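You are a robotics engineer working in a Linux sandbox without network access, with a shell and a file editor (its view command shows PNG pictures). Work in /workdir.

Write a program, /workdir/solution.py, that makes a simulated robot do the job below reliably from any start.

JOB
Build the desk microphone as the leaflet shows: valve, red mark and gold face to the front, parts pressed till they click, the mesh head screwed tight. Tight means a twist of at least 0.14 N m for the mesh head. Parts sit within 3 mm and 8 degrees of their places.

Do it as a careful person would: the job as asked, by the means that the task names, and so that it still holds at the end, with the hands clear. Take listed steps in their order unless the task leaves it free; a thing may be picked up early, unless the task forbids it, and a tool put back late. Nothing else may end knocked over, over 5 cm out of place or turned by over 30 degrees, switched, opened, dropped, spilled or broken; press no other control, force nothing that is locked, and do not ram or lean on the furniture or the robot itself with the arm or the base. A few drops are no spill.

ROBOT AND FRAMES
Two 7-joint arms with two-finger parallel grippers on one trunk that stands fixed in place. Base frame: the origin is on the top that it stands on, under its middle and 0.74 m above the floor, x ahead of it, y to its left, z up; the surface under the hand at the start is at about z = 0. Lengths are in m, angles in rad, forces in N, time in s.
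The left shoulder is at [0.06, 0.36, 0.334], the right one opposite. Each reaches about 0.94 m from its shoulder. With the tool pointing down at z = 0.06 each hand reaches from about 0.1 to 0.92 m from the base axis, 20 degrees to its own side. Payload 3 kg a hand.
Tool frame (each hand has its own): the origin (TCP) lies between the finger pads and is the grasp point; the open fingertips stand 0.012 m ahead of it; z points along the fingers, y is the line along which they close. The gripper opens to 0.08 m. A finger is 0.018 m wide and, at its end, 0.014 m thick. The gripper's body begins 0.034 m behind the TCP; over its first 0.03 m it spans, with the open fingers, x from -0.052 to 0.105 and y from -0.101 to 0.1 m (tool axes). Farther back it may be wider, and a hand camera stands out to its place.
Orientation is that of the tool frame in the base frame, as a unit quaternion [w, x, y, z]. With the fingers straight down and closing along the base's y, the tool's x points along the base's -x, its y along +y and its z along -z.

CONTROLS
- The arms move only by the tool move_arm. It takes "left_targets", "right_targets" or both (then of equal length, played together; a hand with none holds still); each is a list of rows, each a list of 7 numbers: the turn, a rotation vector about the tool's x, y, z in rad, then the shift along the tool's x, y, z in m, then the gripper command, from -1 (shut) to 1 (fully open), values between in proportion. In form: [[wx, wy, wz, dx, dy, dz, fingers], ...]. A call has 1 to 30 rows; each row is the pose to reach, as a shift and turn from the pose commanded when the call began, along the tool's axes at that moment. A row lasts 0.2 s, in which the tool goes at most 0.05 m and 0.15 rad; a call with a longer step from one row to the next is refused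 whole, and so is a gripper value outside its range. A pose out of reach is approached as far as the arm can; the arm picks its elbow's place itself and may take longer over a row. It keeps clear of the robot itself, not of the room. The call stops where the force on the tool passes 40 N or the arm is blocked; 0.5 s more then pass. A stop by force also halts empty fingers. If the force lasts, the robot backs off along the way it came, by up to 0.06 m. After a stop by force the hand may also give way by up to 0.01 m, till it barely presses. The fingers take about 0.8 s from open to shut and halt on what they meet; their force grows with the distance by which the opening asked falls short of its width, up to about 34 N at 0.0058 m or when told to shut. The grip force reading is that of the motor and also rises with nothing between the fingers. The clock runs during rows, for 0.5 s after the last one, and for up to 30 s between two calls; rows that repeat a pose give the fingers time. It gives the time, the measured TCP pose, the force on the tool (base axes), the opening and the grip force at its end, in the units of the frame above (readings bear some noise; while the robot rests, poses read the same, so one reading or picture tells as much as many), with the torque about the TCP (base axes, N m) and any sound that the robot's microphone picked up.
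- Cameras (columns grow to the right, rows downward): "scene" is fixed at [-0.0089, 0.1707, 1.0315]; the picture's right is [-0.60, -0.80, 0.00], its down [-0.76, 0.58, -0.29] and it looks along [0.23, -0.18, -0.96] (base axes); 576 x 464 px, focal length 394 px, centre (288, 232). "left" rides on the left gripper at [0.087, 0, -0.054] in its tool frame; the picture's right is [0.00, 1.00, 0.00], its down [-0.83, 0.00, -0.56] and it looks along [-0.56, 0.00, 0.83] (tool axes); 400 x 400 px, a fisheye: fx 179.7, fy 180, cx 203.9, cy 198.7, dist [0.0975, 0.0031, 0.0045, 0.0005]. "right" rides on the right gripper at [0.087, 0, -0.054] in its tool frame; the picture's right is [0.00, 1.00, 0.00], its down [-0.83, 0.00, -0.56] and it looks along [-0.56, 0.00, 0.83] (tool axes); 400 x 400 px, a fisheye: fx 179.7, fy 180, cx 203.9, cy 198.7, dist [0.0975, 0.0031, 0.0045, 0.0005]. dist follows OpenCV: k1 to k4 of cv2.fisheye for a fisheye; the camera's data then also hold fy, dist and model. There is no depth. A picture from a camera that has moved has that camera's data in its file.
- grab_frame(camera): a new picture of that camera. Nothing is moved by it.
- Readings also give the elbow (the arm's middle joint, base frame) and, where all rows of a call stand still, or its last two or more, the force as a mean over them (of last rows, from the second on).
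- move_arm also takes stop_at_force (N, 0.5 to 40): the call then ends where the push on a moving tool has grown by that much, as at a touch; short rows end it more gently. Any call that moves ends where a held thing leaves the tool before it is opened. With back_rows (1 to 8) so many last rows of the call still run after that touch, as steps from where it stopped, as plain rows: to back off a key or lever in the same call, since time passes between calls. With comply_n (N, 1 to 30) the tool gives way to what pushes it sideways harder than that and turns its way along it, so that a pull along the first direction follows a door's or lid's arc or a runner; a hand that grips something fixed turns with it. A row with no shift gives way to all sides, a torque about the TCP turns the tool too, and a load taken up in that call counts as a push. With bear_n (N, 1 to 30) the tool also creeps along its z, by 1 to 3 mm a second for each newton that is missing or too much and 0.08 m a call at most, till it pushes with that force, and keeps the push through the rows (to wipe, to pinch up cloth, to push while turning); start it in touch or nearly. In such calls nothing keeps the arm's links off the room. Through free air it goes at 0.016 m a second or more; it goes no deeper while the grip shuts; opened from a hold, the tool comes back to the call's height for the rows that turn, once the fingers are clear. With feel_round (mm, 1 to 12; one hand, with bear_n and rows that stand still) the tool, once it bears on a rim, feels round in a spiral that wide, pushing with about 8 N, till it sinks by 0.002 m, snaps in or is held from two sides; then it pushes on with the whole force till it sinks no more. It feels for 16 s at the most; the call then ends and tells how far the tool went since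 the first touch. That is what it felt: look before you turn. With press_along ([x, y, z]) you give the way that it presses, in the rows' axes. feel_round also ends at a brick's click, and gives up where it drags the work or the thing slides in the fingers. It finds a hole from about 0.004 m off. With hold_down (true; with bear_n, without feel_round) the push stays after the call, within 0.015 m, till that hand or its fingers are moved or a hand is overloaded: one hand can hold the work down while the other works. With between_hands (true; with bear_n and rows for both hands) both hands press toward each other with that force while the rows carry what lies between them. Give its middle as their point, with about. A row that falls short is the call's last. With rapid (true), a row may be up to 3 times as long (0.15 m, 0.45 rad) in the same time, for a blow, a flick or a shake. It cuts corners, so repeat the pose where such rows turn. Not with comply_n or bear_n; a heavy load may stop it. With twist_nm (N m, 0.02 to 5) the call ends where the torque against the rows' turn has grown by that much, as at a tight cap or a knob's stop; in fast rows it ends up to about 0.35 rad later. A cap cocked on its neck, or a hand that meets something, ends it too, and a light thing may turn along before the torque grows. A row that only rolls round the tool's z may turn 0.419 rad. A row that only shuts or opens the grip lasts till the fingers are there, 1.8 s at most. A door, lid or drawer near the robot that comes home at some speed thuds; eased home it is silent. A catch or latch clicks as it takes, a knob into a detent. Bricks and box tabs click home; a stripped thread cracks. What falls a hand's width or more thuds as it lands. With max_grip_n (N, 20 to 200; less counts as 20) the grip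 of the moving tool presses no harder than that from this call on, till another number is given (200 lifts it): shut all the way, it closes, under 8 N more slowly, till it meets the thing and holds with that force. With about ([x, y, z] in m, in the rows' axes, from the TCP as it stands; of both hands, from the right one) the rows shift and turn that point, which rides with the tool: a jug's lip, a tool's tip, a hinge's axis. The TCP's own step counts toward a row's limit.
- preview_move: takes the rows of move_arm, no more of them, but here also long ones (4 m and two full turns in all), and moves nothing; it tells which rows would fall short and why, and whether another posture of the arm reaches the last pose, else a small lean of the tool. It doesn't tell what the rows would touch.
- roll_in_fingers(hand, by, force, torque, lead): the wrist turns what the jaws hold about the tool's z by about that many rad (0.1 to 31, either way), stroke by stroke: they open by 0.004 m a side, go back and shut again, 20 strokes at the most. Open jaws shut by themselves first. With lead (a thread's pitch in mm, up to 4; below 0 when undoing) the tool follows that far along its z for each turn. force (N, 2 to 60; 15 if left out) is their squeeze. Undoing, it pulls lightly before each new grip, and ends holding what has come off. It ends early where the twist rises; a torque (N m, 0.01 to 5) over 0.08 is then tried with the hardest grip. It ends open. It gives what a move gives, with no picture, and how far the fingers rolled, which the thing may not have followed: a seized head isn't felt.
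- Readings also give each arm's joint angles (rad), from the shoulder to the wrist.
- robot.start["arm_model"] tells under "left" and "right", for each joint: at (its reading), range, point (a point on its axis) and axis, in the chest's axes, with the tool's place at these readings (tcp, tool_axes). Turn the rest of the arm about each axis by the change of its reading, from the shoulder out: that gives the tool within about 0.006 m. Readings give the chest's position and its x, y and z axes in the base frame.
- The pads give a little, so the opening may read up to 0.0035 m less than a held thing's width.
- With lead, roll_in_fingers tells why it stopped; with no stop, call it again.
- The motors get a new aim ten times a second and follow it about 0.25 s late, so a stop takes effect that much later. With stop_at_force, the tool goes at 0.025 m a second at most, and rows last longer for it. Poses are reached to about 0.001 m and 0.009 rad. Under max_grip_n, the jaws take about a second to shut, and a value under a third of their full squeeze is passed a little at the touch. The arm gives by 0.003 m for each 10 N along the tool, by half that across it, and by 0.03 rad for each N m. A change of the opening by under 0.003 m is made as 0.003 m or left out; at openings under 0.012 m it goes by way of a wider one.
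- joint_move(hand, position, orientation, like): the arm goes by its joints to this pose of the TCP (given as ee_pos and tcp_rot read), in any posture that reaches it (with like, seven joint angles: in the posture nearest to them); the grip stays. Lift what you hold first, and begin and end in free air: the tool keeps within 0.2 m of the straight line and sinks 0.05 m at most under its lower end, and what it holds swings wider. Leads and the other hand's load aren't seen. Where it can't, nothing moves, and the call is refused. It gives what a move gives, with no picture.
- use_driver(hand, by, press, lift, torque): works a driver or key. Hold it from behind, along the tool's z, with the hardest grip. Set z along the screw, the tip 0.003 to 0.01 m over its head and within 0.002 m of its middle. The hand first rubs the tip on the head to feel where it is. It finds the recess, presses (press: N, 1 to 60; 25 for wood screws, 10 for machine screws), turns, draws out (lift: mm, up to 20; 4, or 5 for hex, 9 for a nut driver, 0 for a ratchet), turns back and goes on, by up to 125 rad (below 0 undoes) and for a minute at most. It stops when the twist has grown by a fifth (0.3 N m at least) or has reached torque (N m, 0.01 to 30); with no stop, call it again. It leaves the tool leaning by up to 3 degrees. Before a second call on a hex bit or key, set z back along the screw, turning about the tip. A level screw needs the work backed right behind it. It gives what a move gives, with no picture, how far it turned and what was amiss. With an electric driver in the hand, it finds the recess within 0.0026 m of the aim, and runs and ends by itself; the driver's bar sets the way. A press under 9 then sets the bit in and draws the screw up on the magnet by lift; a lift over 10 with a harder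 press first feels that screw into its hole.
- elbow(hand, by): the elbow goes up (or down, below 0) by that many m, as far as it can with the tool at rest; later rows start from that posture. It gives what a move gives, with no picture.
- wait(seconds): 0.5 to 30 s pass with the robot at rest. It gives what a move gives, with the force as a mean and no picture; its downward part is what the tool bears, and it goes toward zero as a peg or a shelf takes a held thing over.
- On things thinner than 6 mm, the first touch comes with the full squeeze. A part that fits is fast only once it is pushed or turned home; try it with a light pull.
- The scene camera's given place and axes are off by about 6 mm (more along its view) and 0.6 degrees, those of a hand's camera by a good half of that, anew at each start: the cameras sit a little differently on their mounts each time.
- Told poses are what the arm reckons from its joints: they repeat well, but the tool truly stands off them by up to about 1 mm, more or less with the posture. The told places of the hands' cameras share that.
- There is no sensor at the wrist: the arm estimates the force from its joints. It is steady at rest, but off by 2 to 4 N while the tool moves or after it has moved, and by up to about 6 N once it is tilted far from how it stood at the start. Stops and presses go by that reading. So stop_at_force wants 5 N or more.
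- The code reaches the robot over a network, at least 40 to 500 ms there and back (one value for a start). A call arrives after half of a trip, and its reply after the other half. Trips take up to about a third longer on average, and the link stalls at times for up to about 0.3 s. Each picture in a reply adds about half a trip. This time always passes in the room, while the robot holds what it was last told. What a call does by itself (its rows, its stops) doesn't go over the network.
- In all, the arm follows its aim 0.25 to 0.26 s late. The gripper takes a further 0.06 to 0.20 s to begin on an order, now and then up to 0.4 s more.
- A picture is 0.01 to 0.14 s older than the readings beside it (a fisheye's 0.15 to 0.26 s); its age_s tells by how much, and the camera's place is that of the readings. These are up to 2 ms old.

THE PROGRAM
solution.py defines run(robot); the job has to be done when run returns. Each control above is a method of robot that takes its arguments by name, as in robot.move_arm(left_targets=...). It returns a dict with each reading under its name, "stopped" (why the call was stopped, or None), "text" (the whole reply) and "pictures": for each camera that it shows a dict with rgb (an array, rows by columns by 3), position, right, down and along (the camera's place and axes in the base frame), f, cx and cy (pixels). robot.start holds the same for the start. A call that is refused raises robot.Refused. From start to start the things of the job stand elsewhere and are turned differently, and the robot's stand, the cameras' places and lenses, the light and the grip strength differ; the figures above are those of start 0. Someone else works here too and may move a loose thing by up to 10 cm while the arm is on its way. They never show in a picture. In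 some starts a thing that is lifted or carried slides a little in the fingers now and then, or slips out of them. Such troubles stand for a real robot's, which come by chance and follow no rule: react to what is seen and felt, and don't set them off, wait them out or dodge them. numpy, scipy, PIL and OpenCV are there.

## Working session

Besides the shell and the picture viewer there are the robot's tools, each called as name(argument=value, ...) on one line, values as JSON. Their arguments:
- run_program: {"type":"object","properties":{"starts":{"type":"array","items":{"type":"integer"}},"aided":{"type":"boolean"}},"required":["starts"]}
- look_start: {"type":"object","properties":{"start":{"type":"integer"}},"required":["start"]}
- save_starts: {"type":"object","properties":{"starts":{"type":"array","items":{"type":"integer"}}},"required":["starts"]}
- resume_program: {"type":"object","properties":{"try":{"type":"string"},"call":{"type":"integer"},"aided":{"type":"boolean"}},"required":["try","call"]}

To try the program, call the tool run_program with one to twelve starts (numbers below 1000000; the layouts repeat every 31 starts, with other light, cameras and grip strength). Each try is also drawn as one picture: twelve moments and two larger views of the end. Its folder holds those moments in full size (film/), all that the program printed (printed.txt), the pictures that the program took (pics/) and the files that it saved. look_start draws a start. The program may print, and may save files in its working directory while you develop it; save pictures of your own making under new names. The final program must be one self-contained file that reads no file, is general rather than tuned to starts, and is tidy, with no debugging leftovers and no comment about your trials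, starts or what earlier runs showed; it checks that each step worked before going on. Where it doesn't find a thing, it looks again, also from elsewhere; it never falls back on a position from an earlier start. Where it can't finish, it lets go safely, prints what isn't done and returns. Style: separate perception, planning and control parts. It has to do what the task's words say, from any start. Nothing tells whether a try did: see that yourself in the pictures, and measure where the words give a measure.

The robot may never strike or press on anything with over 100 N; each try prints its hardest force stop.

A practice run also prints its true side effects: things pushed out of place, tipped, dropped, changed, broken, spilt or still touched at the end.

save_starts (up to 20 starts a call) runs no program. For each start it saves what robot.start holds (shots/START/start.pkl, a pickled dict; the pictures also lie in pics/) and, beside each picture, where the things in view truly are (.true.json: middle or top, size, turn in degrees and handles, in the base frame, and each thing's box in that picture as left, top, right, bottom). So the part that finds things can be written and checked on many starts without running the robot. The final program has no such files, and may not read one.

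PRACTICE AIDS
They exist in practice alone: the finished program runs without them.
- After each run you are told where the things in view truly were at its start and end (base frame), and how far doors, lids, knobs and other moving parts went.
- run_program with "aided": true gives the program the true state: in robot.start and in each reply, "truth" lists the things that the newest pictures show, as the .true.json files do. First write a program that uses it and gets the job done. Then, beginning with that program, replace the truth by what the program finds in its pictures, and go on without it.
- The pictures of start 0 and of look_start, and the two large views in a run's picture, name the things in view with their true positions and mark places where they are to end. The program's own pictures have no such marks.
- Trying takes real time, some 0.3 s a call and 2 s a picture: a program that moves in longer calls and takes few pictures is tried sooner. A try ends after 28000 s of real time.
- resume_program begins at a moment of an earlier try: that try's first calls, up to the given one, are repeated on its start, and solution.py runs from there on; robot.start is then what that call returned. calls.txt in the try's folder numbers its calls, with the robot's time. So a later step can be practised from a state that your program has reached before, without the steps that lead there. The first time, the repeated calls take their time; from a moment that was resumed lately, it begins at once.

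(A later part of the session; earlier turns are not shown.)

```bash
cd /workdir && ls && wc -l src/*.py && cat dev/build.py && cat dev/resume.py && cat dev/t_drop.py
```

```text
dev
pics
runs
shots
solution.py
src
start0
    28 src/0_head.py
   225 src/1_geometry.py
   202 src/2_kit.py
   386 src/3_perception.py
   461 src/4_planning.py
   170 src/5_control.py
   950 src/6_job.py
  2422 total
"build.py [dev|final]: dev/lib.py always; solution.py with or without the development lines"
import glob, sys
text = "\n\n".join(open(f).read().strip("\n") + "\n" for f in sorted(glob.glob('/workdir/src/*.py')))
open('/workdir/dev/lib.py', 'w').write(text + open('/workdir/dev/hooks.py').read())
final = "".join(l for l in text.splitlines(True) if not l.rstrip().endswith("#DEV"))
if sys.argv[1:] == ['final']:
    open('/workdir/solution.py', 'w').write(final)
elif sys.argv[1:] == ['dev']:
    open('/workdir/solution.py', 'w').write(text + open('/workdir/dev/hooks.py').read())
print(final.count("\n"), "lines")
"resume.py 'step prefix' COUNT RUN...: solution.py = dev build that restores each RUN's state at that step (COUNT steps, 0 = all)"
import sys,pickle,glob,subprocess,numpy as np
subprocess.run(['python','/workdir/dev/build.py','dev'],stdout=subprocess.DEVNULL)
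sys.path.insert(0,'/workdir/dev'); import lib
from lib import *
step,count,runs=sys.argv[1],int(sys.argv[2]),sys.argv[3:]
states=[]
for run in runs:
    R=pickle.load(open(f'/workdir/runs/{run}/rec.pkl','rb'))
    S=[n for n in R['notes'] if n['kind']=='state' and n['step'].startswith(step)]
    if S: S=dict(S[0]); call=S['call']
    else:
        call=int([l for l in R['log'] if '----- '+step in l][0].split()[0]); N=[n for n in R['notes'] if n['call']<=call]
        head=[n for n in N if n['kind']=='after'][-1]['place']; foot=head@pose(-np.array(HEAD.seat)*MM)
        rack=[n for n in N if n['kind']=='standing' and n['part']=='green board'][0]['place']@inverse(in_slot(BOARD,np.eye(4)))
        tr=R['start']['truth']; kn=[t for t in tr if 'knob' in t['name']]; lf=[t for t in tr if 'leaflet' in t['name']][0]
        places={'foot':foot,'rack':rack,'pop screen':in_slot(SCREEN,rack),'leaflet':standing(*lf['centre'][:2],math.radians(lf['yaw']+90))}
        for k,t in zip(KNOBS,kn): places[k.name]=standing(*t['centre'][:2])
        mounts={n['hand']:n['mount'] for n in N if 'mount' in n}
        S=dict(step='screw the mesh head tight',places={k:v.tolist() for k,v in places.items()},fitted={p.name:pose(np.array(p.seat)*MM).tolist() for p in STEPS[:9]},latched=0,
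               arms={h:dict(mount=np.array(mounts.get(h,np.eye(4))).tolist(),opening=0.064) for h in HANDS})
    while R['calls'][call-1]['name']=='grab_frame' or 'reply' not in R['calls'][call-1]: call-=1
    r=R['calls'][call-1]['reply']; S['key']=[*r['left_ee_pos'],*r['right_ee_pos']]; S['count']=count
    states.append(S); print(run,'call',call, 'time', r.get('time'), [l.strip()[:60] for l in open(f'/workdir/runs/{run}/calls.txt') if l.split()[0].rstrip(':.')==str(call)])
open('/workdir/solution.py','a').write(f'''
_STATES={states!r}
_run2=run
def run(robot):
    global STATE
    key=np.array([*robot.start['left_ee_pos'],*robot.start['right_ee_pos']])
    STATE=min(_STATES,key=lambda S:length(np.array(S['key'])-key)); _run2(robot)
''')

def _run(robot):
    rig = Rig(robot); pilot = Pilot(rig, Bench()); scout = Scout(pilot); fitter = Fitter(scout); bench = pilot.bench
    persist(scout.survey); note_state(rig, bench, 'dropping')
    R = np.random.default_rng(int(abs(bench.places[FOOT][0, 3]) * 1e6))
    for part in (SCREEN, CAPSULE, VALVE, BOARD):
        try:
            src = bench.places[part]
            plan = fitter.transfer(part, [part.hold], src, [bench.seat(part)]); fitter.pick(part, plan); arm = fitter.arm
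        except Trouble as t:
            log('TROUBLE', t); continue
        h = R.uniform(0.017, 0.04); off = unit(R.normal(size=2)) * R.uniform(0.5, 3) * MM
        arm.move(pose((*off, h - plan.take.height)) @ arm.aim, 0.03)
        fitter.hold = replace(fitter.hold, width=fitter.hold.width - 4); fitter.let_go(0.06); arm.fingers(0.08); rig.call('wait', seconds=2); v = arm.look()
        key = part.name.split()[-1]; ts = [t for t in rig.readings.get('truth') or () if t['name'].endswith(key)]
        if not ts:
            pilot.rest(arm); rig.picture('scene'); rig.call('wait', seconds=0.5); ts = [t for t in rig.readings.get('truth') or () if t['name'].endswith(key)]
        log('DROPPED', part.name, 'h %.0f off %.1f' % (h * 1000, length(off) * 1000), str([(t['centre'], t['yaw'], t.get('tilt')) for t in ts]))
        bench.fitted[part] = pose((0, 0, -1))
        if ts and (ts[0].get('tilt') or 0) > 8:
            views = []; first = len(_REC['calls'])
            for k in range(3):
                if v := scout.peek(np.array(ts[0]['centre']), views): views.append(v); note('lying', part=part.name, hand=v.picture['camera'], mount=v.mount, truth=ts[0])
```

```bash
cd /workdir && cat src/0_head.py src/1_geometry.py src/2_kit.py
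```

```text
"""Builds the desk microphone of the leaflet with a two-armed robot.

The file has six parts:
  geometry    poses and simple solids
  the kit     shape, grip and seat of every part, in the leaflet's order
  perception  finds the parts in pictures and fits their shapes to the edges seen
  planning    arm postures, clearances, grips and routes
  control     the robot's calls, as moves of one hand
  the job     fetch, align, press and check, part by part

Lengths are in metres, except in the tables of solids, which are in millimetres.
A thing's own frame has its origin in the middle of its underside, x to its back and z up.
"""
import copy
import itertools
import math
from collections import Counter
from contextlib import suppress
from dataclasses import dataclass, field, replace
from functools import cached_property, partial

import cv2
import numpy as np
from scipy.spatial.transform import Rotation

MM = 1e-3
UP = np.array([0.0, 0.0, 1.0])
HANDS = ("left", "right")
# ======================================================================================
# Geometry
# ======================================================================================

def pose(position=(0, 0, 0), turn=(0, 0, 0)):
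    """A 4 x 4 pose from a position and a rotation vector."""
    matrix = np.eye(4)
    matrix[:3, :3] = Rotation.from_rotvec(turn).as_matrix()
    matrix[:3, 3] = position
    return matrix


def standing(x, y, yaw=0.0, z=0.0):
    return pose((x, y, z), (0, 0, yaw))


def raised(matrix, height):
    return pose(UP * height) @ matrix


def nudged(matrix, change):
    """The pose shifted by change[:3] and turned about its origin by change[3:], in outer axes."""
    result = pose(turn=change[3:]) @ matrix
    result[:3, 3] = matrix[:3, 3] + change[:3]
    return result


def between(start, goal, share):
    """The pose at a share of the straight way from start to goal."""
    return nudged(start, share * np.concatenate([(goal - start)[:3, 3], turn_of(goal @ inverse(start))]))


def inverse(matrix):
    return np.linalg.inv(matrix)


def carried(matrix, points):
    return points @ matrix[:3, :3].T + matrix[:3, 3]


def turn_of(matrix):
    return Rotation.from_matrix(matrix[:3, :3]).as_rotvec()


def yaw_of(matrix):
    return math.atan2(matrix[1, 0], matrix[0, 0])


def apart(one, other):
    """The distance and the angle between two poses."""
    return length((one - other)[:3, 3]), length(turn_of(one @ inverse(other)))


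def lean_of(matrix):
    return math.acos(np.clip(matrix[2, 2], -1, 1))


def upright(matrix, height=0.0):
    """The pose stood straight, turned about the point at that height on its z axis."""
    x, y, _ = carried(matrix, UP * height)
    return standing(x, y, yaw_of(matrix), matrix[2, 3])


def wrapped(angle):
    return (angle + math.pi) % (2 * math.pi) - math.pi


def length(vectors):
    return np.linalg.norm(vectors, axis=-1)


def unit(vectors):
    return vectors / (length(vectors)[..., None] + 1e-12)


def excess_distance(excess):
    """Signed distance from a solid, given how far points lie beyond each pair of its faces."""
    return length(np.maximum(excess, 0)) + np.minimum(excess.max(-1), 0)


def slab_span(start, step, half):
    """The stretch of the lines start + t * step that lies within +-half."""
    step = np.where(np.abs(step) < 1e-12, 1e-12, step)
    ends = (-half - start) / step, (half - start) / step
    return np.minimum(*ends), np.maximum(*ends)


def circle_span(start, step, radius):
    """The stretch of the plane lines start + t * step that lies within a circle."""
    a = (step ** 2).sum(-1) + 1e-18
    middle = -(start * step).sum(-1) / a
    square = middle ** 2 - ((start ** 2).sum(-1) - radius ** 2) / a
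    half = np.sqrt(np.maximum(square, 0))
    return middle - half, middle + half


class Solid:
    def moved(self, change):
        solid = copy.copy(self)
        solid.pose = change @ self.pose
        return solid


class Round(Solid):
    """A cylinder or tube from z0 to z1 along the z of its frame, its top rim rounded by bevel.

    show names the edges that pictures show well: t top rim, b bottom rim, s sides, h upper rim
    of the hole. With o, only those stretches of the rims count that lie on the outline.
    """

    def __init__(self, x, y, z0, z1, radius, hole=0, bevel=0, show="", frame=np.eye(4)):
        self.pose = frame @ pose((x * MM, y * MM, (z0 + z1) / 2 * MM))
        self.half, self.radius, self.hole = (z1 - z0) / 2 * MM, radius * MM, hole * MM
        self.bevel, self.show = bevel * MM, show
        self.extent = np.array([self.radius, self.radius, self.half])

    def distance(self, points):
        points = (points - self.pose[:3, 3]) @ self.pose[:3, :3]
        reach = np.hypot(points[..., 0], points[..., 1]) - self.radius
        return excess_distance(np.stack([reach, np.abs(points[..., 2]) - self.half], -1))

    def hides(self, points, eye, grow):
        start = (points - self.pose[:3, 3]) @ self.pose[:3, :3]
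        step = (eye - points) @ self.pose[:3, :3]
        grow -= 0.3 * self.bevel
        near, far = circle_span(start[:, :2], step[:, :2], self.radius + grow)
        low, high = slab_span(start[:, 2], step[:, 2], max(self.half + grow, 0))
        near, far = np.maximum(np.maximum(near, low), 0), np.minimum(np.minimum(far, high), 1)
        if not self.hole:
            return near < far
        hole_near, hole_far = circle_span(start[:, :2], step[:, :2], self.hole - grow)
        return (near < far) & ((near < hole_near) | (far > hole_far))

    def edges(self, eye, spacing):
        """Points on the edges as seen from eye, and the edges' directions there."""
        eye = (eye - self.pose[:3, 3]) @ self.pose[:3, :3]
        points, directions = [np.zeros((0, 3))], [np.zeros((0, 3))]
        rims = {"t": (1, self.radius, self.bevel), "b": (-1, self.radius, 0), "h": (1, self.hole, 0)}
        for end, radius, bevel in (rims[name] for name in self.show if name in rims):
            angle = np.linspace(0, 2 * math.pi, max(12, int(2 * math.pi * radius / spacing)), endpoint=False)
            radial = np.stack([np.cos(angle), np.sin(angle), 0 * angle], 1)
            core, along = radial * (radius - bevel) + UP * end * (self.half - bevel), np.cross(UP, radial)
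            outward = unit(np.cross(along, eye - core))
            outward *= np.sign((outward * (radial + UP * end)).sum(1))[:, None]
            kept = ((outward * radial).sum(1) > 0) & (outward[:, 2] * end > 0) | ("o" not in self.show)
            points.append((core + outward * bevel)[kept])
            directions.append(along[kept])
        if "s" in self.show and length(eye[:2]) > 1.2 * self.radius:
            heights = (spread(self.half - self.bevel / 2, spacing) - self.bevel / 2)[:, None] * UP
            for side in (1, -1):
                angle = math.atan2(eye[1], eye[0]) + side * math.acos(self.radius / length(eye[:2]))
                points.append(heights + self.radius * np.array([math.cos(angle), math.sin(angle), 0]))
                directions.append(np.tile(UP, (len(heights), 1)))
        return carried(self.pose, np.vstack(points)), np.vstack(directions) @ self.pose[:3, :3].T


class Block(Solid):
    """A box of given depth (x) and width (y) from z0 to z1, its edges rounded by bevel.

    show names the edges that pictures show well: t top, b bottom, s upright ones.
    With o, only those of them count that lie on the box's outline.
    """

    def __init__(self, x, y, z0, z1, depth, width, bevel=0, show="", frame=np.eye(4)):
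        self.pose = frame @ pose((x * MM, y * MM, (z0 + z1) / 2 * MM))
        self.half, self.bevel, self.show = np.array([depth, width, z1 - z0]) / 2 * MM, bevel * MM, show
        self.extent = self.half

    def distance(self, points):
        return excess_distance(np.abs((points - self.pose[:3, 3]) @ self.pose[:3, :3]) - self.half)

    def hides(self, points, eye, grow):
        start = (points - self.pose[:3, 3]) @ self.pose[:3, :3]
        half = np.maximum(self.half + grow - 0.3 * self.bevel, 0)
        near, far = slab_span(start, (eye - points) @ self.pose[:3, :3], half)
        return np.maximum(near.max(1), 0) < np.minimum(far.min(1), 1)

    def edges(self, eye, spacing):
        """Points on the edges as seen from eye, and the edges' directions there."""
        eye = (eye - self.pose[:3, 3]) @ self.pose[:3, :3]
        core = self.half - self.bevel
        points, directions = [np.zeros((0, 3))], [np.zeros((0, 3))]
        for along, (a, b) in enumerate(((1, 2), (0, 2), (0, 1))):
            for side_a, side_b in ((1, 1), (1, -1), (-1, 1), (-1, -1)):
                faces_seen = int(side_a * eye[a] > self.half[a]) + int(side_b * eye[b] > self.half[b])
                name = "s" if along == 2 else "t" if side_b > 0 else "b"
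                if name not in self.show or faces_seen == 0 or ("o" in self.show and faces_seen == 2):
                    continue
                direction = np.eye(3)[along]
                line = spread(core[along], spacing)[:, None] * direction
                line[:, a], line[:, b] = side_a * core[a], side_b * core[b]
                outward = unit(np.cross(direction, eye - line))
                outward *= np.sign(outward[:, a] * side_a + outward[:, b] * side_b)[:, None]
                points.append(line + outward * self.bevel)
                directions.append(np.tile(direction, (len(line), 1)))
        return carried(self.pose, np.vstack(points)), np.vstack(directions) @ self.pose[:3, :3].T


def spread(half, spacing):
    """Evenly spaced places within +-half that keep away from both ends."""
    count = max(1, round(2 * half / spacing))
    return np.linspace(-half, half, count + 2)[1:-1]


@dataclass
class Body:
    """Solids that move together."""
    solids: list
    pose: np.ndarray = field(default_factory=lambda: np.eye(4))

    def distance(self, points):
        points = carried(inverse(self.pose), points)
        return np.min([solid.distance(points) for solid in self.solids], 0)

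    def bounds(self):
        """The lowest and the highest corner of a box around the body, in the outer axes."""
        poses = [self.pose @ solid.pose for solid in self.solids]
        middles = np.array([place[:3, 3] for place in poses])
        halves = np.array([np.abs(place[:3, :3]) @ solid.extent for place, solid in zip(poses, self.solids)])
        return (middles - halves).min(0), (middles + halves).max(0)

    def hides(self, points, eye, grow):
        into = inverse(self.pose)
        points, eye = carried(into, points), carried(into, eye)
        return np.any([solid.hides(points, eye, grow) for solid in self.solids], 0)
# ======================================================================================
# The kit
# ======================================================================================

FACING = pose(turn=(0, math.pi / 2, 0))  # for solids whose axis runs from front to back
ANY_SIDE = tuple(range(0, 360, 15))
BY_FACES = (90, 270)


@dataclass(frozen=True, eq=False)
class Thing:
    name: str
    solids: list                 # the first one gives its plan
    colour: tuple = ()           # light, warmth and greenness against the bench, each with its spread
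    levels: tuple = (0,)         # heights at which that colour fills its plan (mm)
    keyed: bool = False          # whether its turn about z matters
    yaws: tuple = (0,)           # the turns in which its plan is looked for (degrees)
    turn_step: int = 360         # the steps in which its turn is looked for (degrees)
    slot: tuple = ()             # its place in the rack's frame (mm), if it stands there

    def at(self, place):
        return Body(self.solids, place)

    @property
    def itself(self):
        """The thing as it stands upright."""
        return self


@dataclass(frozen=True)
class Hold:
    point: tuple                 # where the fingers hold a part (mm)
    width: float                 # its width there (mm)
    headings: tuple = ANY_SIDE   # from where the hand may come (degrees)
    setback: float = 0           # how far the pads stay back from that point, toward the camera (mm)

    @property
    def flat(self):
        """Whether the fingers meet flat faces, and so turn the part into line."""
        return len(self.headings) == 2


@dataclass(frozen=True, eq=False)
class Part(Thing):
    hold: Hold = None
    spare_holds: tuple = ()      # holds that only serve to fetch it out of a tight corner
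    seat: tuple = (0, 0, 0)      # its place when home, in the foot's frame (mm)
    entry: float = 0             # how far above the seat it meets what takes it (mm)
    snug: float = 3.5            # from this height down it is past every rim (mm)
    base: Thing = None           # the part that takes it, if that is not the foot
    clicks: bool = True          # whether a latch takes it when it is home
    lean: float = 0              # how far it leans back in its slot (rad)


@dataclass(frozen=True, eq=False)
class Fallen(Part):
    """A part on its side, its top toward x."""
    part: Part = None
    rest: np.ndarray = None      # the part's pose in this one's frame

    @property
    def itself(self):
        return self.part


def fallen(part, height, radius, colour=None, ends=True):
    """A round part as it lies after a fall. It is held across, near its top, or else by its ends if they are flat."""
    rest = pose(np.array([-height / 2, 0, radius]) * MM) @ FACING
    level, toward_top = max(radius, 14), max(height / 2 - 18, 2)
    by_ends = (Hold((0, 0, max(level, 2 * radius - 6)), height, BY_FACES),) if ends else ()
    return Fallen(
        f"fallen {part.name}", [solid.moved(rest) for solid in part.solids], colour or part.colour, levels=(radius,),
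        keyed=True, yaws=tuple(range(0, 180, 30)), turn_step=20, entry=part.entry, part=part, rest=rest,
        hold=Hold((toward_top, 0, level), part.hold.width, (0, 180)),
        spare_holds=(Hold((-toward_top, 0, level), part.hold.width, (0, 180)), *by_ends))


def fallen_screen(height, slope):
    """The pop screen on its face, with the middle of its disc at a height and its stem rising at a slope."""
    rest = pose(UP * height * MM, (0, slope, 0)) @ FACING @ pose(-UP * 137.8 * MM)
    neck = Hold(tuple(carried(rest, UP * 89 * MM) / MM + UP * 8), 12.5, (0, 180))
    return Fallen("fallen pop screen", [solid.moved(rest) for solid in SCREEN.solids], SCREEN.colour, levels=(height,),
                  keyed=True, turn_step=8, entry=SCREEN.entry, part=SCREEN, rest=rest, hold=neck)


BENCH_COLOUR = ((0.03, 0.2), (-0.01, 0.06), (0, 0.012))

FOOT = Thing(
    "foot",
    [Block(0, 0, 0, 28, 124.5, 151.7, bevel=4, show="to"), Round(38, 54, 27, 28.2, 16, show="t"),
     Round(38, 54, 28, 35, 6, show="sb"), Round(12, 0, 28, 38, 10.4, show="ts"), Block(12, 0, 38, 50, 10, 10),
     Block(-47, 0, 28, 44, 16, 16, show="t"), Round(-40, 54, 28, 44, 2.5), Round(-40, -54, 28, 44, 2.5)],
    colour=((-0.38, 0.3), (-0.57, 0.08), (-0.01, 0.015)), levels=(28,), keyed=True,
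    yaws=tuple(range(-90, 90, 6)), turn_step=180)
LEAFLET = Thing(
    "leaflet",
    [Block(-82, 0, -1, 0, 29, 420), Block(70, 0, 0, 265, 50, 420),
     Block(1, 0, 0, 300, 2, 420, show="tbso", frame=pose((-96.5 * MM, 0, 0), (0, math.radians(28), 0)))],
    colour=((0.25, 0.25), (-0.32, 0.06), (-0.02, 0.015)), keyed=True, yaws=tuple(range(-45, 46, 3)))
RACK = Thing("rack", [Block(0, 0, 0, 20, 48, 260, bevel=1, show="to")], keyed=True)

RING = Part(
    "damper ring",
    [Round(0, 0, 0, 9.7, 25.1, hole=11.6, show="tbsh")],
    colour=((-0.1, 0.35), (0.74, 0.25), (0.02, 0.04)), levels=(9,),
    hold=Hold((0, 0, 14), 50), seat=(12, 0, 28), entry=22, snug=7, clicks=False)
CAN = Part(
    "transformer can",
    [Round(0, 0, 12, 24, 15.15, show="tbs"), Round(0, 0, 0, 31, 15), Round(0, 0, 31, 32, 14.1, show="t")],
    colour=((-0.1, 0.55), (-0.36, 0.12), (-0.025, 0.03)), levels=(31,),
    hold=Hold((0, 0, 16), 30), spare_holds=(Hold((0, 0, 26), 30),), seat=(38, 54, 28.5), entry=8)
FRAME = Part(
    "frame",
    [Round(0, 0, 0, 18.5, 26.9, show="tbso"), Round(0, 0, 18, 22.7, 24.3, show="to"),
     Round(-12, 0, 22, 29.4, 9.9, hole=4.8, show="th"),
     Block(6, 19.5, 24, 82, 8, 5.5, show="so"), Block(6, -19.5, 24, 82, 8, 5.5, show="so")],
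    colour=((-0.1, 0.45), (-0.25, 0.1), (0.005, 0.02)), levels=(22,), keyed=True, turn_step=10,
    hold=Hold((6, 0, 60), 45, (0, 180)), spare_holds=tuple(Hold((6, y, 68), 8, BY_FACES) for y in (19.5, -19.5)),
    seat=(12, 0, 38), entry=12, snug=8)
BOARD = Part(
    "green board",
    [Block(0, 0, 0, 56.3, 1.6, 39.7, show="tso"), Block(3.5, 0, 15, 35, 5.5, 27)],
    colour=((-0.85, 0.35), (-0.2, 0.3), (0.5, 0.17)), levels=(40,), keyed=True,
    hold=Hold((0, 0, 50), 1.6, BY_FACES), seat=(18, 0, 61), entry=60, snug=6, base=FRAME, clicks=False,
    slot=(0, 95, 8), lean=0.06)
VALVE = Part(
    "glass valve",
    [Round(0, 0, 14, 44, 9.5, bevel=8, show="tso"), Round(0, 0, 7.7, 14.4, 9.5, show="tbs"), Round(0, 0, 0, 8, 4.5)],
    colour=((-0.25, 0.35), (-0.23, 0.12), (-0.02, 0.015)), levels=(30,),
    hold=Hold((0, 0, 36), 19), seat=(0, 0, 61), entry=7, base=FRAME, slot=(0, 30, 15))
SLEEVE = Part(
    "body sleeve",
    [Round(0, 0, 0, 69.9, 27.15, hole=25.05, show="tbsh")],
    colour=((-0.2, 0.3), (-0.08, 0.07), (0.025, 0.015)), levels=(5, 65),
    hold=Hold((0, 0, 52), 54), spare_holds=(Hold((0, 0, 62), 54),),
    seat=(12, 0, 56), entry=64, base=FRAME, clicks=False)
PLATE = Part(
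    "head plate",
    [Round(0, 0, 6.4, 16.5, 26.7, show="tbso"), Round(0, 0, 0, 6, 24.5), Round(0, 0, 15, 21.2, 23.5, show="t"),
     Block(0, 0, 20, 21.3, 4, 9, show="t"), Block(-17.5, 0, 20, 21.3, 9, 6.5, show="t")],
    colour=((-0.85, 0.35), (-0.41, 0.09), (-0.05, 0.025)), levels=(17,), keyed=True,
    hold=Hold((0, 0, 19), 54), spare_holds=(Hold((0, 0, 20), 54, tuple(range(0, 360, 4)), setback=5),),
    seat=(12, 0, 120), entry=6, snug=2.8, base=SLEEVE)
CAPSULE = Part(
    "gold capsule",
    [Round(-33.6, 0, -6.1, 5.9, 15.9, show="tbs", frame=FACING),
     Round(-33.6, 0, -6.15, -6.1, 12.1, show="b", frame=FACING),
     Block(0, 0, 8, 18, 9.4, 15.4, show="so"), Block(0, 0, 0, 8, 3.6, 8.6)],
    colour=((-0.2, 0.45), (0.4, 0.3), (0.14, 0.08)), levels=(34,), keyed=True,
    hold=Hold((0, 0, 38), 12, BY_FACES), seat=(12, 0, 133), entry=8, snug=5, base=PLATE, slot=(0, -25, 12))
HEAD = Part(
    "mesh head",
    [Round(0, 0, 9, 62.5, 26.2, bevel=11, show="tso"), Round(0, 0, 0, 8.6, 27.1, show="tbs")],
    colour=((-0.3, 0.45), (-0.3, 0.15), (-0.035, 0.015)), levels=(15, 52),
    hold=Hold((0, 0, 36), 54), spare_holds=(Hold((0, 0, 46), 54),),
    seat=(12, 0, 139.7), entry=44, base=PLATE, clicks=False)
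KNOBS = [Part(
    f"{label} knob",
    [Round(0, 0, 0, 16.6, 11.1, bevel=1.3, show="tbso"), Round(0, 0, 16, 17, 7.8, show="t")],
    colour=((0.15, 0.35), (0, 0.25), (0.07, 0.06)), levels=(16,),
    hold=Hold((0, 0, 16), 22), seat=(-40, y, 30), entry=14, snug=8)
    for label, y in (("left", 54), ("right", -54))]
SCREEN = Part(
    "pop screen",
    [Round(-137.8, 0, -2.8, 2.8, 34.7, show="tbso", frame=FACING), Block(0, 0, 76.5, 103, 10.5, 12.5, show="sbo"),
     Block(0, 0, 15, 17.5, 12, 12.5, show="t"), Block(0, 0, 0, 76, 3.6, 3.8, show="so")],
    colour=((-1.25, 0.35), (-0.33, 0.12), (-0.04, 0.025)), levels=(138,), keyed=True,
    hold=Hold((0, 0, 160), 5.5, BY_FACES), seat=(-47, 0, 29), entry=15, snug=8, slot=(0, -100, 5))

SCREEN_BERTH = [Round(-137.8, 0, -7, 7, 39, frame=FACING)]  # to keep clear of: a light touch tips the screen

STEPS = [RING, CAN, FRAME, BOARD, VALVE, SLEEVE, PLATE, CAPSULE, HEAD, *KNOBS, SCREEN]
FALLEN = [fallen(CAN, 32, 15.1, colour=((-0.3, 0.35), (-1.4, 0.25), (-0.12, 0.03))),  # its blue band
          fallen(SLEEVE, 70, 27.1), fallen(HEAD, 62.5, 27, ends=False), *(fallen(knob, 17, 11.1) for knob in KNOBS),
          fallen_screen(5.3, 0), fallen_screen(8, 0.15)]  # flat, or with its stem on the rack
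HEAD_LEAD = 1.5 * MM / (2 * math.pi)  # how far the head sinks for each radian
RED_MARKS = np.array([(-17.5, 0, 21.4), (-26.9, 0, 11.5)]) * MM  # on the plate's top and on its rim

# The walls and the other jobs on the bench, in the frame of the rack, which is screwed down.
ROOM = [Block(85, -455, 0, 1500, 1500, 200), Block(515, 305, 0, 1500, 200, 2000), Round(-60, 748, 0, 70, 68),
        Block(-15, 955, 0, 200, 400, 200), Block(285, 925, 0, 270, 300, 300)]

MAST = Body([Round(0, 0, 0, 85, 45), Round(-15, 0, 0, 1100, 22, frame=pose(turn=(0, -0.1, 0)))])
MAST_BRACKET = Body([Block(-15, 0, 87, 105, 170, 54)])
ARM_BASES = Body([solid for y in (360, -360) for solid in (Round(60, y, 0, 333, 70), Block(15, y, 0, 60, 190, 180))])
ARM_GUARDS = Body([Round(60, y, 0, 152, 103) for y in (360, -360)])  # the robot keeps its hands out of these
ROBOT_BODY = [MAST, MAST_BRACKET, ARM_BASES]
CAMERA = pose((0.087, 0, -0.054)) @ pose(turn=(0, -math.radians(34), 0)) @ pose(turn=(0, 0, math.pi / 2))


def gripper_solids(gap):
    side = gap / 2 / MM
    return [Block(0, 0, -100, -34, 44, 204)] + [
        Block(0, sign * (side + out), z0, z1, depth, width) for sign in (1, -1)
        for out, z0, z1, depth, width in ((7, -8, 12, 18, 14), (15, -34, -6, 21, 24))]


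def finger_pads(gap):
    """The dark pads as the hand's camera shows them; their rounded inner faces give no edges."""
    side = gap / 2 / MM
    return [solid for sign in (1, -1) for solid in (
        Block(0, sign * (side + 4.31), -4.53, 9.18, 18.8, 8.62, show="tbso"), Block(0, sign * side, -7, 13, 22, 1))]
```

```bash
cd /workdir && cat src/3_perception.py
```

```text
# ======================================================================================
# Perception
# ======================================================================================

GRID_STEP = 3 * MM
BENCH_GRID = np.dstack(np.meshgrid(np.arange(0, 0.72, GRID_STEP), np.arange(-0.62, 0.46, GRID_STEP), [0],
                                   indexing="ij"))


class View:
    """A picture and its camera. mount takes the camera's told pose to its true one."""

    def __init__(self, picture, mount=np.eye(4), blockers=()):
        axes = np.column_stack([picture["right"], picture["down"], picture["along"]])
        self.pose = pose(picture["position"], Rotation.from_matrix(axes).as_rotvec()) @ mount
        self.picture, self.mount, self.blockers = picture, mount, list(blockers)
        self.focal = np.array([picture["f"], picture.get("fy", picture["f"])])
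        self.centre = np.array([picture["cx"], picture["cy"]])
        self.lens = np.array(picture["dist"]) if picture.get("model") == "fisheye" else None
        self.rgb = np.asarray(picture["rgb"], np.float32) / 255
        self.tones = cv2.GaussianBlur(np.sqrt(self.rgb + 0.01) * 255, (0, 0), 0.7)

    @property
    def eye(self):
        return self.pose[:3, 3]

    def behind(self, bodies):
        """The same view with more bodies in the way."""
        view = copy.copy(self)
        view.blockers = self.blockers + list(bodies)
        return view

    def remounted(self, correction):
        return View(self.picture, self.mount @ correction, self.blockers)

    @cached_property
    def colours(self):
        """Light, warmth and greenness of each pixel, less those of the bench."""
        red, green, blue = cv2.split(np.log(cv2.GaussianBlur(self.rgb, (0, 0), 0.8) + 0.03))
        colours = cv2.merge([(red + green + blue) / 3, red - blue, green - (red + blue) / 2])
        pixels = self.project(BENCH_GRID[40:150:4, 80:320:4].reshape(-1, 3))
        pixels = pixels[self.covers(pixels)]
        bench = sample(colours, pixels[None])[0] if len(pixels) > 50 else colours[100:300:4, 100:300:4].reshape(-1, 3)
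        return colours - np.median(bench[bench[:, 1] >= np.median(bench[:, 1])], 0)

    @cached_property
    def bench_weights(self):
        """How much the view counts at each point of the bench's grid."""
        coarse = BENCH_GRID[2::4, 2::4] + UP * 0.03
        seen = self.sees(coarse.reshape(-1, 3)).reshape(coarse.shape[:2])
        return cv2.resize(seen / length(coarse - self.eye) ** 2, BENCH_GRID.shape[1::-1])

    def likeness(self, colour):
        """For each pixel, the chance that it shows this colour rather than the bench or anything else."""
        def density(colour):
            mean, spread = np.array(colour, np.float32).T
            return np.exp(-0.5 * (((self.colours - mean) / spread) ** 2).sum(-1)) / spread.prod()
        own = density(colour)
        return own / (own + density(BENCH_COLOUR) + 10)

    def project(self, points, camera=None):
        camera = self.pose if camera is None else camera
        local = (points - camera[:3, 3]) @ camera[:3, :3]
        if self.lens is None:
            return self.centre + self.focal * local[..., :2] / np.maximum(local[..., 2:], 1e-6)
        radius = length(local[..., :2]) + 1e-12
        angle = np.arctan2(radius, local[..., 2])
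        bent = angle * (1 + np.polyval([*self.lens[::-1], 0], angle ** 2))
        return self.centre + self.focal * local[..., :2] * (bent / radius)[..., None]

    def covers(self, pixels):
        size = np.array(self.rgb.shape[1::-1])
        inside = ((pixels > 3) & (pixels < size - 4)).all(-1)
        return inside if self.lens is None else inside & (length(pixels - self.centre) < 205)

    def sees(self, points, own=()):
        """Which points are in the picture, clear of the blockers and not behind the bodies they lie on."""
        seen = self.covers(self.project(points))
        for body, grow in [(body, 1.5 * MM) for body in self.blockers] + [(body, -0.15 * MM) for body in own]:
            seen &= ~body.hides(points, self.eye, grow)
        return seen

    def outline(self, body, spacing=4):
        """The body's visible edges, a point every few pixels: points and directions in its own frame."""
        eye = carried(inverse(body.pose), self.eye)
        edges = [solid.edges(eye, spacing * length(eye - solid.pose[:3, 3]) / self.focal[0])
                 for solid in body.solids if solid.show]
        points, directions = (np.vstack(column) for column in zip(*edges))
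        seen = self.sees(carried(body.pose, points), [body])
        return points[seen], directions[seen]

    def normals(self, points, directions):
        along = unit(self.project(points + 0.1 * MM * directions) - self.project(points))
        return np.stack([-along[..., 1], along[..., 0]], -1)

    def nearest_edges(self, pixels, normals, reach):
        """The strongest edge within reach of each pixel along its normal, and a weight for it."""
        steps = np.arange(-reach - 1, reach + 1.01, 0.25)
        lines = pixels[:, None] + normals[:, None] * steps[:, None]
        aside = normals[:, None, ::-1] * (1, -1)
        tones = sum(sample(self.tones, lines + k * aside, cv2.INTER_CUBIC) for k in (-1, 0, 1)) / 3
        slope, steps = length(tones[:, 4:] - tones[:, :-4]), steps[3:-3]
        before, here, after = slope[:, :-2], slope[:, 1:-1], slope[:, 2:]
        merit = np.where((here >= before) & (here > after), here * np.exp(-(steps / reach) ** 2), 0)
        best = np.arange(len(pixels)), merit.argmax(1)
        curvature = np.minimum(before[best] - 2 * here[best] + after[best], -1e-6)
        offset = steps[best[1]] + np.clip(0.125 * (before[best] - after[best]) / curvature, -0.25, 0.25)
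        return pixels + normals * offset[:, None], np.clip((here[best] - 3) / 9, 0, 1) * (merit[best] > 0)


def sample(image, pixels, method=cv2.INTER_LINEAR):
    """The image's values at a two-dimensional array of pixels."""
    return cv2.remap(image, pixels.astype(np.float32), None, method, borderMode=cv2.BORDER_REPLICATE)


@dataclass
class Fit:
    pose: np.ndarray
    mount: np.ndarray   # further correction of the camera's pose
    support: float      # share of the visible edge points that the pictures bear out
    count: int          # number of visible edge points
    colour: float = 0   # how well the colours suit
    close: int = 0      # how many near views from the side took part

    @property
    def merit(self):
        return self.support + self.colour / 2


def freedom(x=0.0, y=0.0, z=0.0, roll=0.0, pitch=0.0, yaw=0.0, axes=np.eye(4)):
    """How far a pose may well be off: one row for each way in which it may shift or turn."""
    rows = np.diag([x, y, z, roll, pitch, yaw]) @ np.kron(np.eye(2), axes[:3, :3].T)
    return rows[rows.any(1)]


def fit(views, body, free, mount_free=freedom(), reaches=(4, 3, 2, 1.5, 1.5), marks=()):
    """Moves a body, and the camera on its mount, until the body's edges meet those in the views.

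    marks are further pairs of a view and a body in it whose place is known.
    """
    amounts = np.zeros(len(free) + len(mount_free))

    def arranged(amounts):
        mount = amounts[len(free):] @ mount_free
        return nudged(body.pose, amounts[:len(free)] @ free), pose(mount[:3], mount[3:])

    def misfit(amounts):
        place, mount = arranged(amounts)
        return np.concatenate([
            ((view.project(carried(place if shape is body else shape.pose, points), view.pose @ mount) - found)
             * normals).sum(1) for view, shape, points, found, normals, _ in matches])

    for reach in reaches:
        (place, mount), matches = arranged(amounts), []
        for view, shape in [(view, body) for view in views] + list(marks):
            seen_as = view.pose @ inverse(view.pose @ mount) @ (place if shape is body else shape.pose)
            points, directions = view.outline(Body(shape.solids, seen_as))
            if len(points):
                outer = carried(seen_as, points)
                normals = view.normals(outer, directions @ seen_as[:3, :3].T)
                found, weights = view.nearest_edges(view.project(outer), normals, reach)
                matches.append((view, shape, points, found, normals, weights))
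        if not matches:
            return Fit(body.pose, np.eye(4), 0.0, 0)
        errors, weights = misfit(amounts), np.concatenate([match[-1] for match in matches])
        slopes = np.column_stack([(misfit(amounts + step) - errors) / 0.01 for step in 0.01 * np.eye(len(amounts))])
        change = np.zeros_like(amounts)
        for _ in range(8):
            trust = weights / (1 + ((errors + slopes @ change) / (0.3 * reach)) ** 2)
            change = -np.linalg.solve(slopes.T @ (slopes * trust[:, None]) + np.eye(len(amounts)),
                                      slopes.T @ (trust * errors) + amounts)
        amounts = amounts + change
    borne_out = (np.abs(misfit(amounts)) < 0.9) * np.minimum(2 * weights, 1)
    return Fit(*arranged(amounts), float(borne_out.sum() / (len(weights) + 5)), len(weights))


def fit_mount(views, foot, pads):
    """Fits the foot and the camera's mount together, to views from several sides and the finger pads in them."""
    free, loose = freedom(4 * MM, 4 * MM, yaw=0.03), freedom(4 * MM, 4 * MM, 4 * MM, 0.007, 0.007, 0.007)
    mount = np.eye(4)
    for solids, reaches, known in ((FOOT.solids[:1], (12, 8, 6, 4, 3), []), (FOOT.solids, (3, 2, 1.5, 1.5), []),
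                                   (FOOT.solids, (4, 3, 2, 1.5, 1.5), pads)):
        marks = [(View(view.picture, view.mount @ mount), body) for view, body in zip(views, known)]
        found = fit([view.remounted(mount) for view in views], Body(solids, foot), free, loose, reaches, marks)
        foot, mount = found.pose, mount @ found.mount
    return replace(found, mount=mount)


def colour_map(views, thing):
    """Over the bench's grid, how much the views show of a thing's colour at its levels."""
    total, weights = np.zeros(BENCH_GRID.shape[:2]), np.ones(BENCH_GRID.shape[:2])
    for view in views:
        likeness = view.likeness(thing.colour)
        for level in thing.levels:
            total += view.bench_weights * sample(likeness, view.project(BENCH_GRID + UP * level * MM))
            weights += view.bench_weights
    return total / weights


def plan_filter(thing, yaw):
    """A filter for colour maps: the mean over the thing's plan less that over a band around it."""
    plan = thing.solids[0]
    count = int((length(plan.extent) + length(plan.pose[:2, 3])) / GRID_STEP) + 5
    steps = np.arange(-count, count + 1) * GRID_STEP
    points = np.dstack(np.meshgrid(steps, steps, [plan.pose[2, 3]], indexing="ij"))
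    distance = Body([plan], standing(0, 0, yaw)).distance(points)
    inside, band = distance < 1 * MM, (distance > 3 * MM) & (distance < 12 * MM)
    return inside / inside.sum() - band / band.sum()


def colour_peaks(views, thing, others, count):
    """The likeliest places of a standing thing by its colour, clear of the other bodies: (score, pose)."""
    picture, yaws = colour_map(views, thing), np.radians(thing.yaws)
    scores = np.array([cv2.filter2D(picture, -1, plan_filter(thing, yaw)) for yaw in yaws])
    best = scores.max(0)
    rows, columns = np.nonzero((best == cv2.dilate(best, np.ones((7, 7)))) & (best > 0.05))
    peaks = sorted(((best[i, j], standing(*BENCH_GRID[i, j, :2], yaws[scores[:, i, j].argmax()]))
                    for i, j in zip(rows, columns)), key=lambda peak: -peak[0])
    return [(score, place) for score, place in peaks[:40] if has_room(thing, place, others)][:count]


def has_room(thing, place, others):
    """Whether a thing can be at a place, given the other bodies.

    A tube may stand over a small thing, and a fallen part may have pushed one away.
    """
    plan, middle = thing.solids[0], place[:3, 3] + UP * 8 * MM
    small = 0.6 * plan.radius if isinstance(thing, Fallen) else getattr(plan, "hole", 0)
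    return all(body.distance(middle) > 0.5 * plan.extent[:2].min() for body in others
               if body.solids[0].extent[:2].max() > small)


def nearest_views(views, body, count=4):
    """The best views of a body, all from one camera: the two arms differ a little in where they think they are."""
    middle = np.mean(body.bounds(), 0)
    seeing = [view for view in views if view.sees(middle[None])[0]] or views
    seeing = sorted(seeing, key=lambda view: length(view.eye - middle))
    return [view for view in seeing if view.picture["camera"] == seeing[0].picture["camera"]][:count]


def marked_turn(views, place):
    """The plate's pose turned to where its red marks show, or None if they do not."""
    yaws = np.radians(np.arange(0, 360, 2))
    marks = np.vstack([carried(place @ standing(0, 0, yaw), RED_MARKS) for yaw in yaws])
    total, seen = np.zeros(len(marks)), np.zeros(len(marks))
    for view in views:
        visible = view.sees(marks, [PLATE.at(place)])
        redness = sample(view.colours, view.project(marks)[None])[0] @ (0, 1, -2)
        total, seen = total + visible * np.maximum(redness, 0), seen + visible
    redness = (total / np.maximum(seen, 1)).reshape(len(yaws), -1).sum(1)
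    log('   redness', float(redness.max()))  #DEV
    if redness.max() < 0.8:
        return None
    peak = yaws[np.convolve(np.tile(redness, 3), np.ones(9), "same")[len(yaws):-len(yaws)].argmax()]
    offsets = wrapped(yaws - peak)
    weights = np.maximum(redness - 0.4 * redness.max(), 0) * (np.abs(offsets) < 0.4)
    return place @ standing(0, 0, peak + weights @ offsets / (weights.sum() + 1e-9))


def best_turn(views, thing, place, free=freedom(2 * MM, 2 * MM, yaw=0.1), reaches=(3, 2)):
    """The pose turned about its upright axis the way that suits the pictures best."""
    if thing is PLATE:
        return place if (turned := marked_turn(views, place)) is None else turned
    fits = [fit(views, thing.at(place @ standing(0, 0, yaw)), free, reaches=reaches)
            for yaw in np.radians(np.arange(0, 360, thing.turn_step))]
    return max(fits, key=lambda found: found.support).pose


def settled(views, thing, place):
    """The fit of a thing that stands roughly at a place, turned any way."""
    views, free = nearest_views(views, thing.at(place)), freedom(5 * MM, 5 * MM, yaw=0.05 * thing.keyed)
    if isinstance(thing, Fallen):
        place = best_turn(views, thing, place, freedom(5 * MM, 5 * MM, yaw=0.15), reaches=(8, 6, 4, 3, 2))
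        starts = [place @ standing(shift * MM, 0, yaw) for shift in range(-8, 9, 4) for yaw in (0, math.pi)]
        place = max((fit(views, thing.at(start), free) for start in starts), key=lambda found: found.support).pose
    else:
        unturned = Body(thing.solids[:2] if thing is FRAME else thing.solids, place)
        place = best_turn(views, thing, fit(views, unturned, free, reaches=(8, 6, 4, 3)).pose)
    found = fit(views, thing.at(place), free, reaches=(3, 2, 1.5))
    if thing is PLATE and marked_turn(views, found.pose) is None:
        found.support /= 2
    return replace(found, close=count_close(views, place))


def count_close(views, place):
    sights = [view.eye - place[:3, 3] for view in views]
    return sum(length(sight) < 0.33 and unit(sight)[2] < 0.94 for sight in sights)


def fit_near(view, thing, place):
    """The fit of a thing that should stand within a few millimetres of a place."""
    found = fit([view], thing.at(place), freedom(2 * MM, 2 * MM, yaw=0.03 * thing.keyed))
    if found.support >= 0.6:
        return found
    wider = fit([view], thing.at(place), freedom(4 * MM, 4 * MM, yaw=0.05 * thing.keyed), reaches=(8, 6, 4, 3, 2, 1.5))
    return wider if wider.support > max(found.support + 0.1, 0.5) else found


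def fit_held(view, load, tool, slide=np.eye(4), free=(1 * MM, 0.3 * MM, 0.7 * MM, 0.002, 0.008, 0.002)):
    """The fit of a held body, in the tool's frame."""
    body = Body([solid.moved(load.pose) for solid in load.solids], tool @ slide)
    found = fit([view], body, freedom(*free, axes=tool))
    return replace(found, pose=inverse(tool) @ found.pose @ load.pose)


def fit_slid(view, load, tool):
    """The fit of a held body that may have slid down the pads and swung between them."""
    slides = [pose(turn=(0, swing, 0)) @ pose(-drop * load.pose[:3, 2])
              for drop in np.arange(0, 28, 3) * MM for swing in np.radians([0, 6, -6, 12, -12, 19, -19, 26, -26])]
    return max((fit_held(view, load, tool, slide, (1 * MM, 0.3 * MM, 1.5 * MM, 0.002, 0.04, 0.002))
                for slide in slides), key=lambda found: found.support)


def in_slot(part, rack):
    return rack @ pose(np.array(part.slot) * MM)


def filled_rack(place):
    """The rack with the parts in it that show its place best."""
    parts = [solid.moved(in_slot(part, np.eye(4))) for part in (BOARD, CAPSULE, SCREEN) for solid in part.solids]
    return Body(RACK.solids + parts, place)


def search_rack(views):
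    """Finds the rack by the green board in it. Returns the best fit, or None."""
    racks = [filled_rack(standing(*(place[:2, 3] - np.array(BOARD.slot[:2]) * MM)))
             for _, place in colour_peaks(views, BOARD, ROBOT_BODY, 4)]
    fits = [fit(nearest_views(views, rack), rack, freedom(8 * MM, 8 * MM, yaw=0.003), reaches=(8, 6, 4, 3, 2))
            for rack in racks]
    return max(fits, key=lambda found: found.support, default=None)


def fit_along_rack(view, body):
    """The fit of the rack or a part in it to a view of its front or back."""
    fits = [fit([view], Body(body.solids, body.pose @ pose((0, shift * MM, 0))),
                freedom(1 * MM, 3 * MM, axes=body.pose), reaches=(3, 2, 1.5, 1.5)) for shift in range(-9, 10, 3)]
    return max(fits, key=lambda found: found.support)


def fit_racked(view, part, place):
    """The fit of a part in its slot. Unless it shows well as it should stand, it may lean any way."""
    free = freedom(1.5 * MM, (0.4 if part.hold.flat else 1.5) * MM, pitch=0.005 + 0.6 * part.lean, axes=place)
    found = fit([view], part.at(place @ pose(turn=(0, part.lean, 0))), free, reaches=(5, 4, 3, 2, 1.5, 1.5))
    if found.support >= 0.4:
        return found
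    free = freedom(1 * MM, 1 * MM, roll=0.03, pitch=0.03, axes=place)
    return max((fit([view], part.at(place @ pose(turn=(roll, pitch, 0))), free, reaches=(8, 6, 4, 3, 2, 1.5))
                for roll, pitch in itertools.product(np.linspace(-0.12, 0.12, 5), repeat=2)),
               key=lambda found: found.support)


def fit_dropped_back(views, part, rack):
    """The fit of a part that has dropped back into its slot, or else stands on edge there, rolled either way."""
    slot, middle = in_slot(part, rack) @ pose(turn=(0, part.lean, 0)), pose(UP * part.levels[0] * MM)
    views = nearest_views(views, part.at(slot @ middle))
    found = fit(views, part.at(slot), freedom(1.5 * MM, 1.5 * MM, roll=0.02, pitch=0.02), reaches=(6, 4, 3, 2, 1.5))
    found.colour = 0.4
    if found.support < 0.7:
        free = freedom(2 * MM, 4 * MM, 3 * MM, 0.08, 0.02, 0.03)
        for shift, roll in itertools.product(np.arange(-24, 25, 8) * MM, np.linspace(-1.2, 1.2, 13)):
            start = slot @ middle @ pose((0, shift, 0), (roll, 0, 0)) @ inverse(middle)
            for floor in (slot[2, 3], 2 * RACK.solids[0].half[2]):
                body = part.at(raised(start, floor - part.at(start).bounds()[0][2]))
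                rolled = replace(fit(views, body, free, reaches=(6, 4, 3, 2, 1.5)), colour=0.1)
                found = max(found, rolled, key=lambda option: option.merit)
    return replace(found, close=count_close(views, slot @ middle))


def search(views, things, others, rack=None):
    """Looks for things anywhere on the bench, clear of the other bodies. Returns a fit for each one seen.

    Some things look alike, so the best matches have the first choice of places.
    """
    options, chosen = [], {}
    for thing in things:
        if thing.slot:
            options.append((thing, fit_dropped_back(views, thing, rack)))
        else:
            peaks = colour_peaks(views, thing, others, 5)
            options += [(thing, replace(settled(views, thing, place), colour=score))
                        for score, place in peaks if score > 0.45 * peaks[0][0]]
    for thing, found in sorted(options, key=lambda option: -option[1].merit):
        rivals = [rival.at(its.pose) for rival, its in chosen.items()]
        if all(rival.itself is not thing.itself for rival in chosen) and has_room(thing, found.pose, rivals):
            chosen[thing] = found
    return chosen
```

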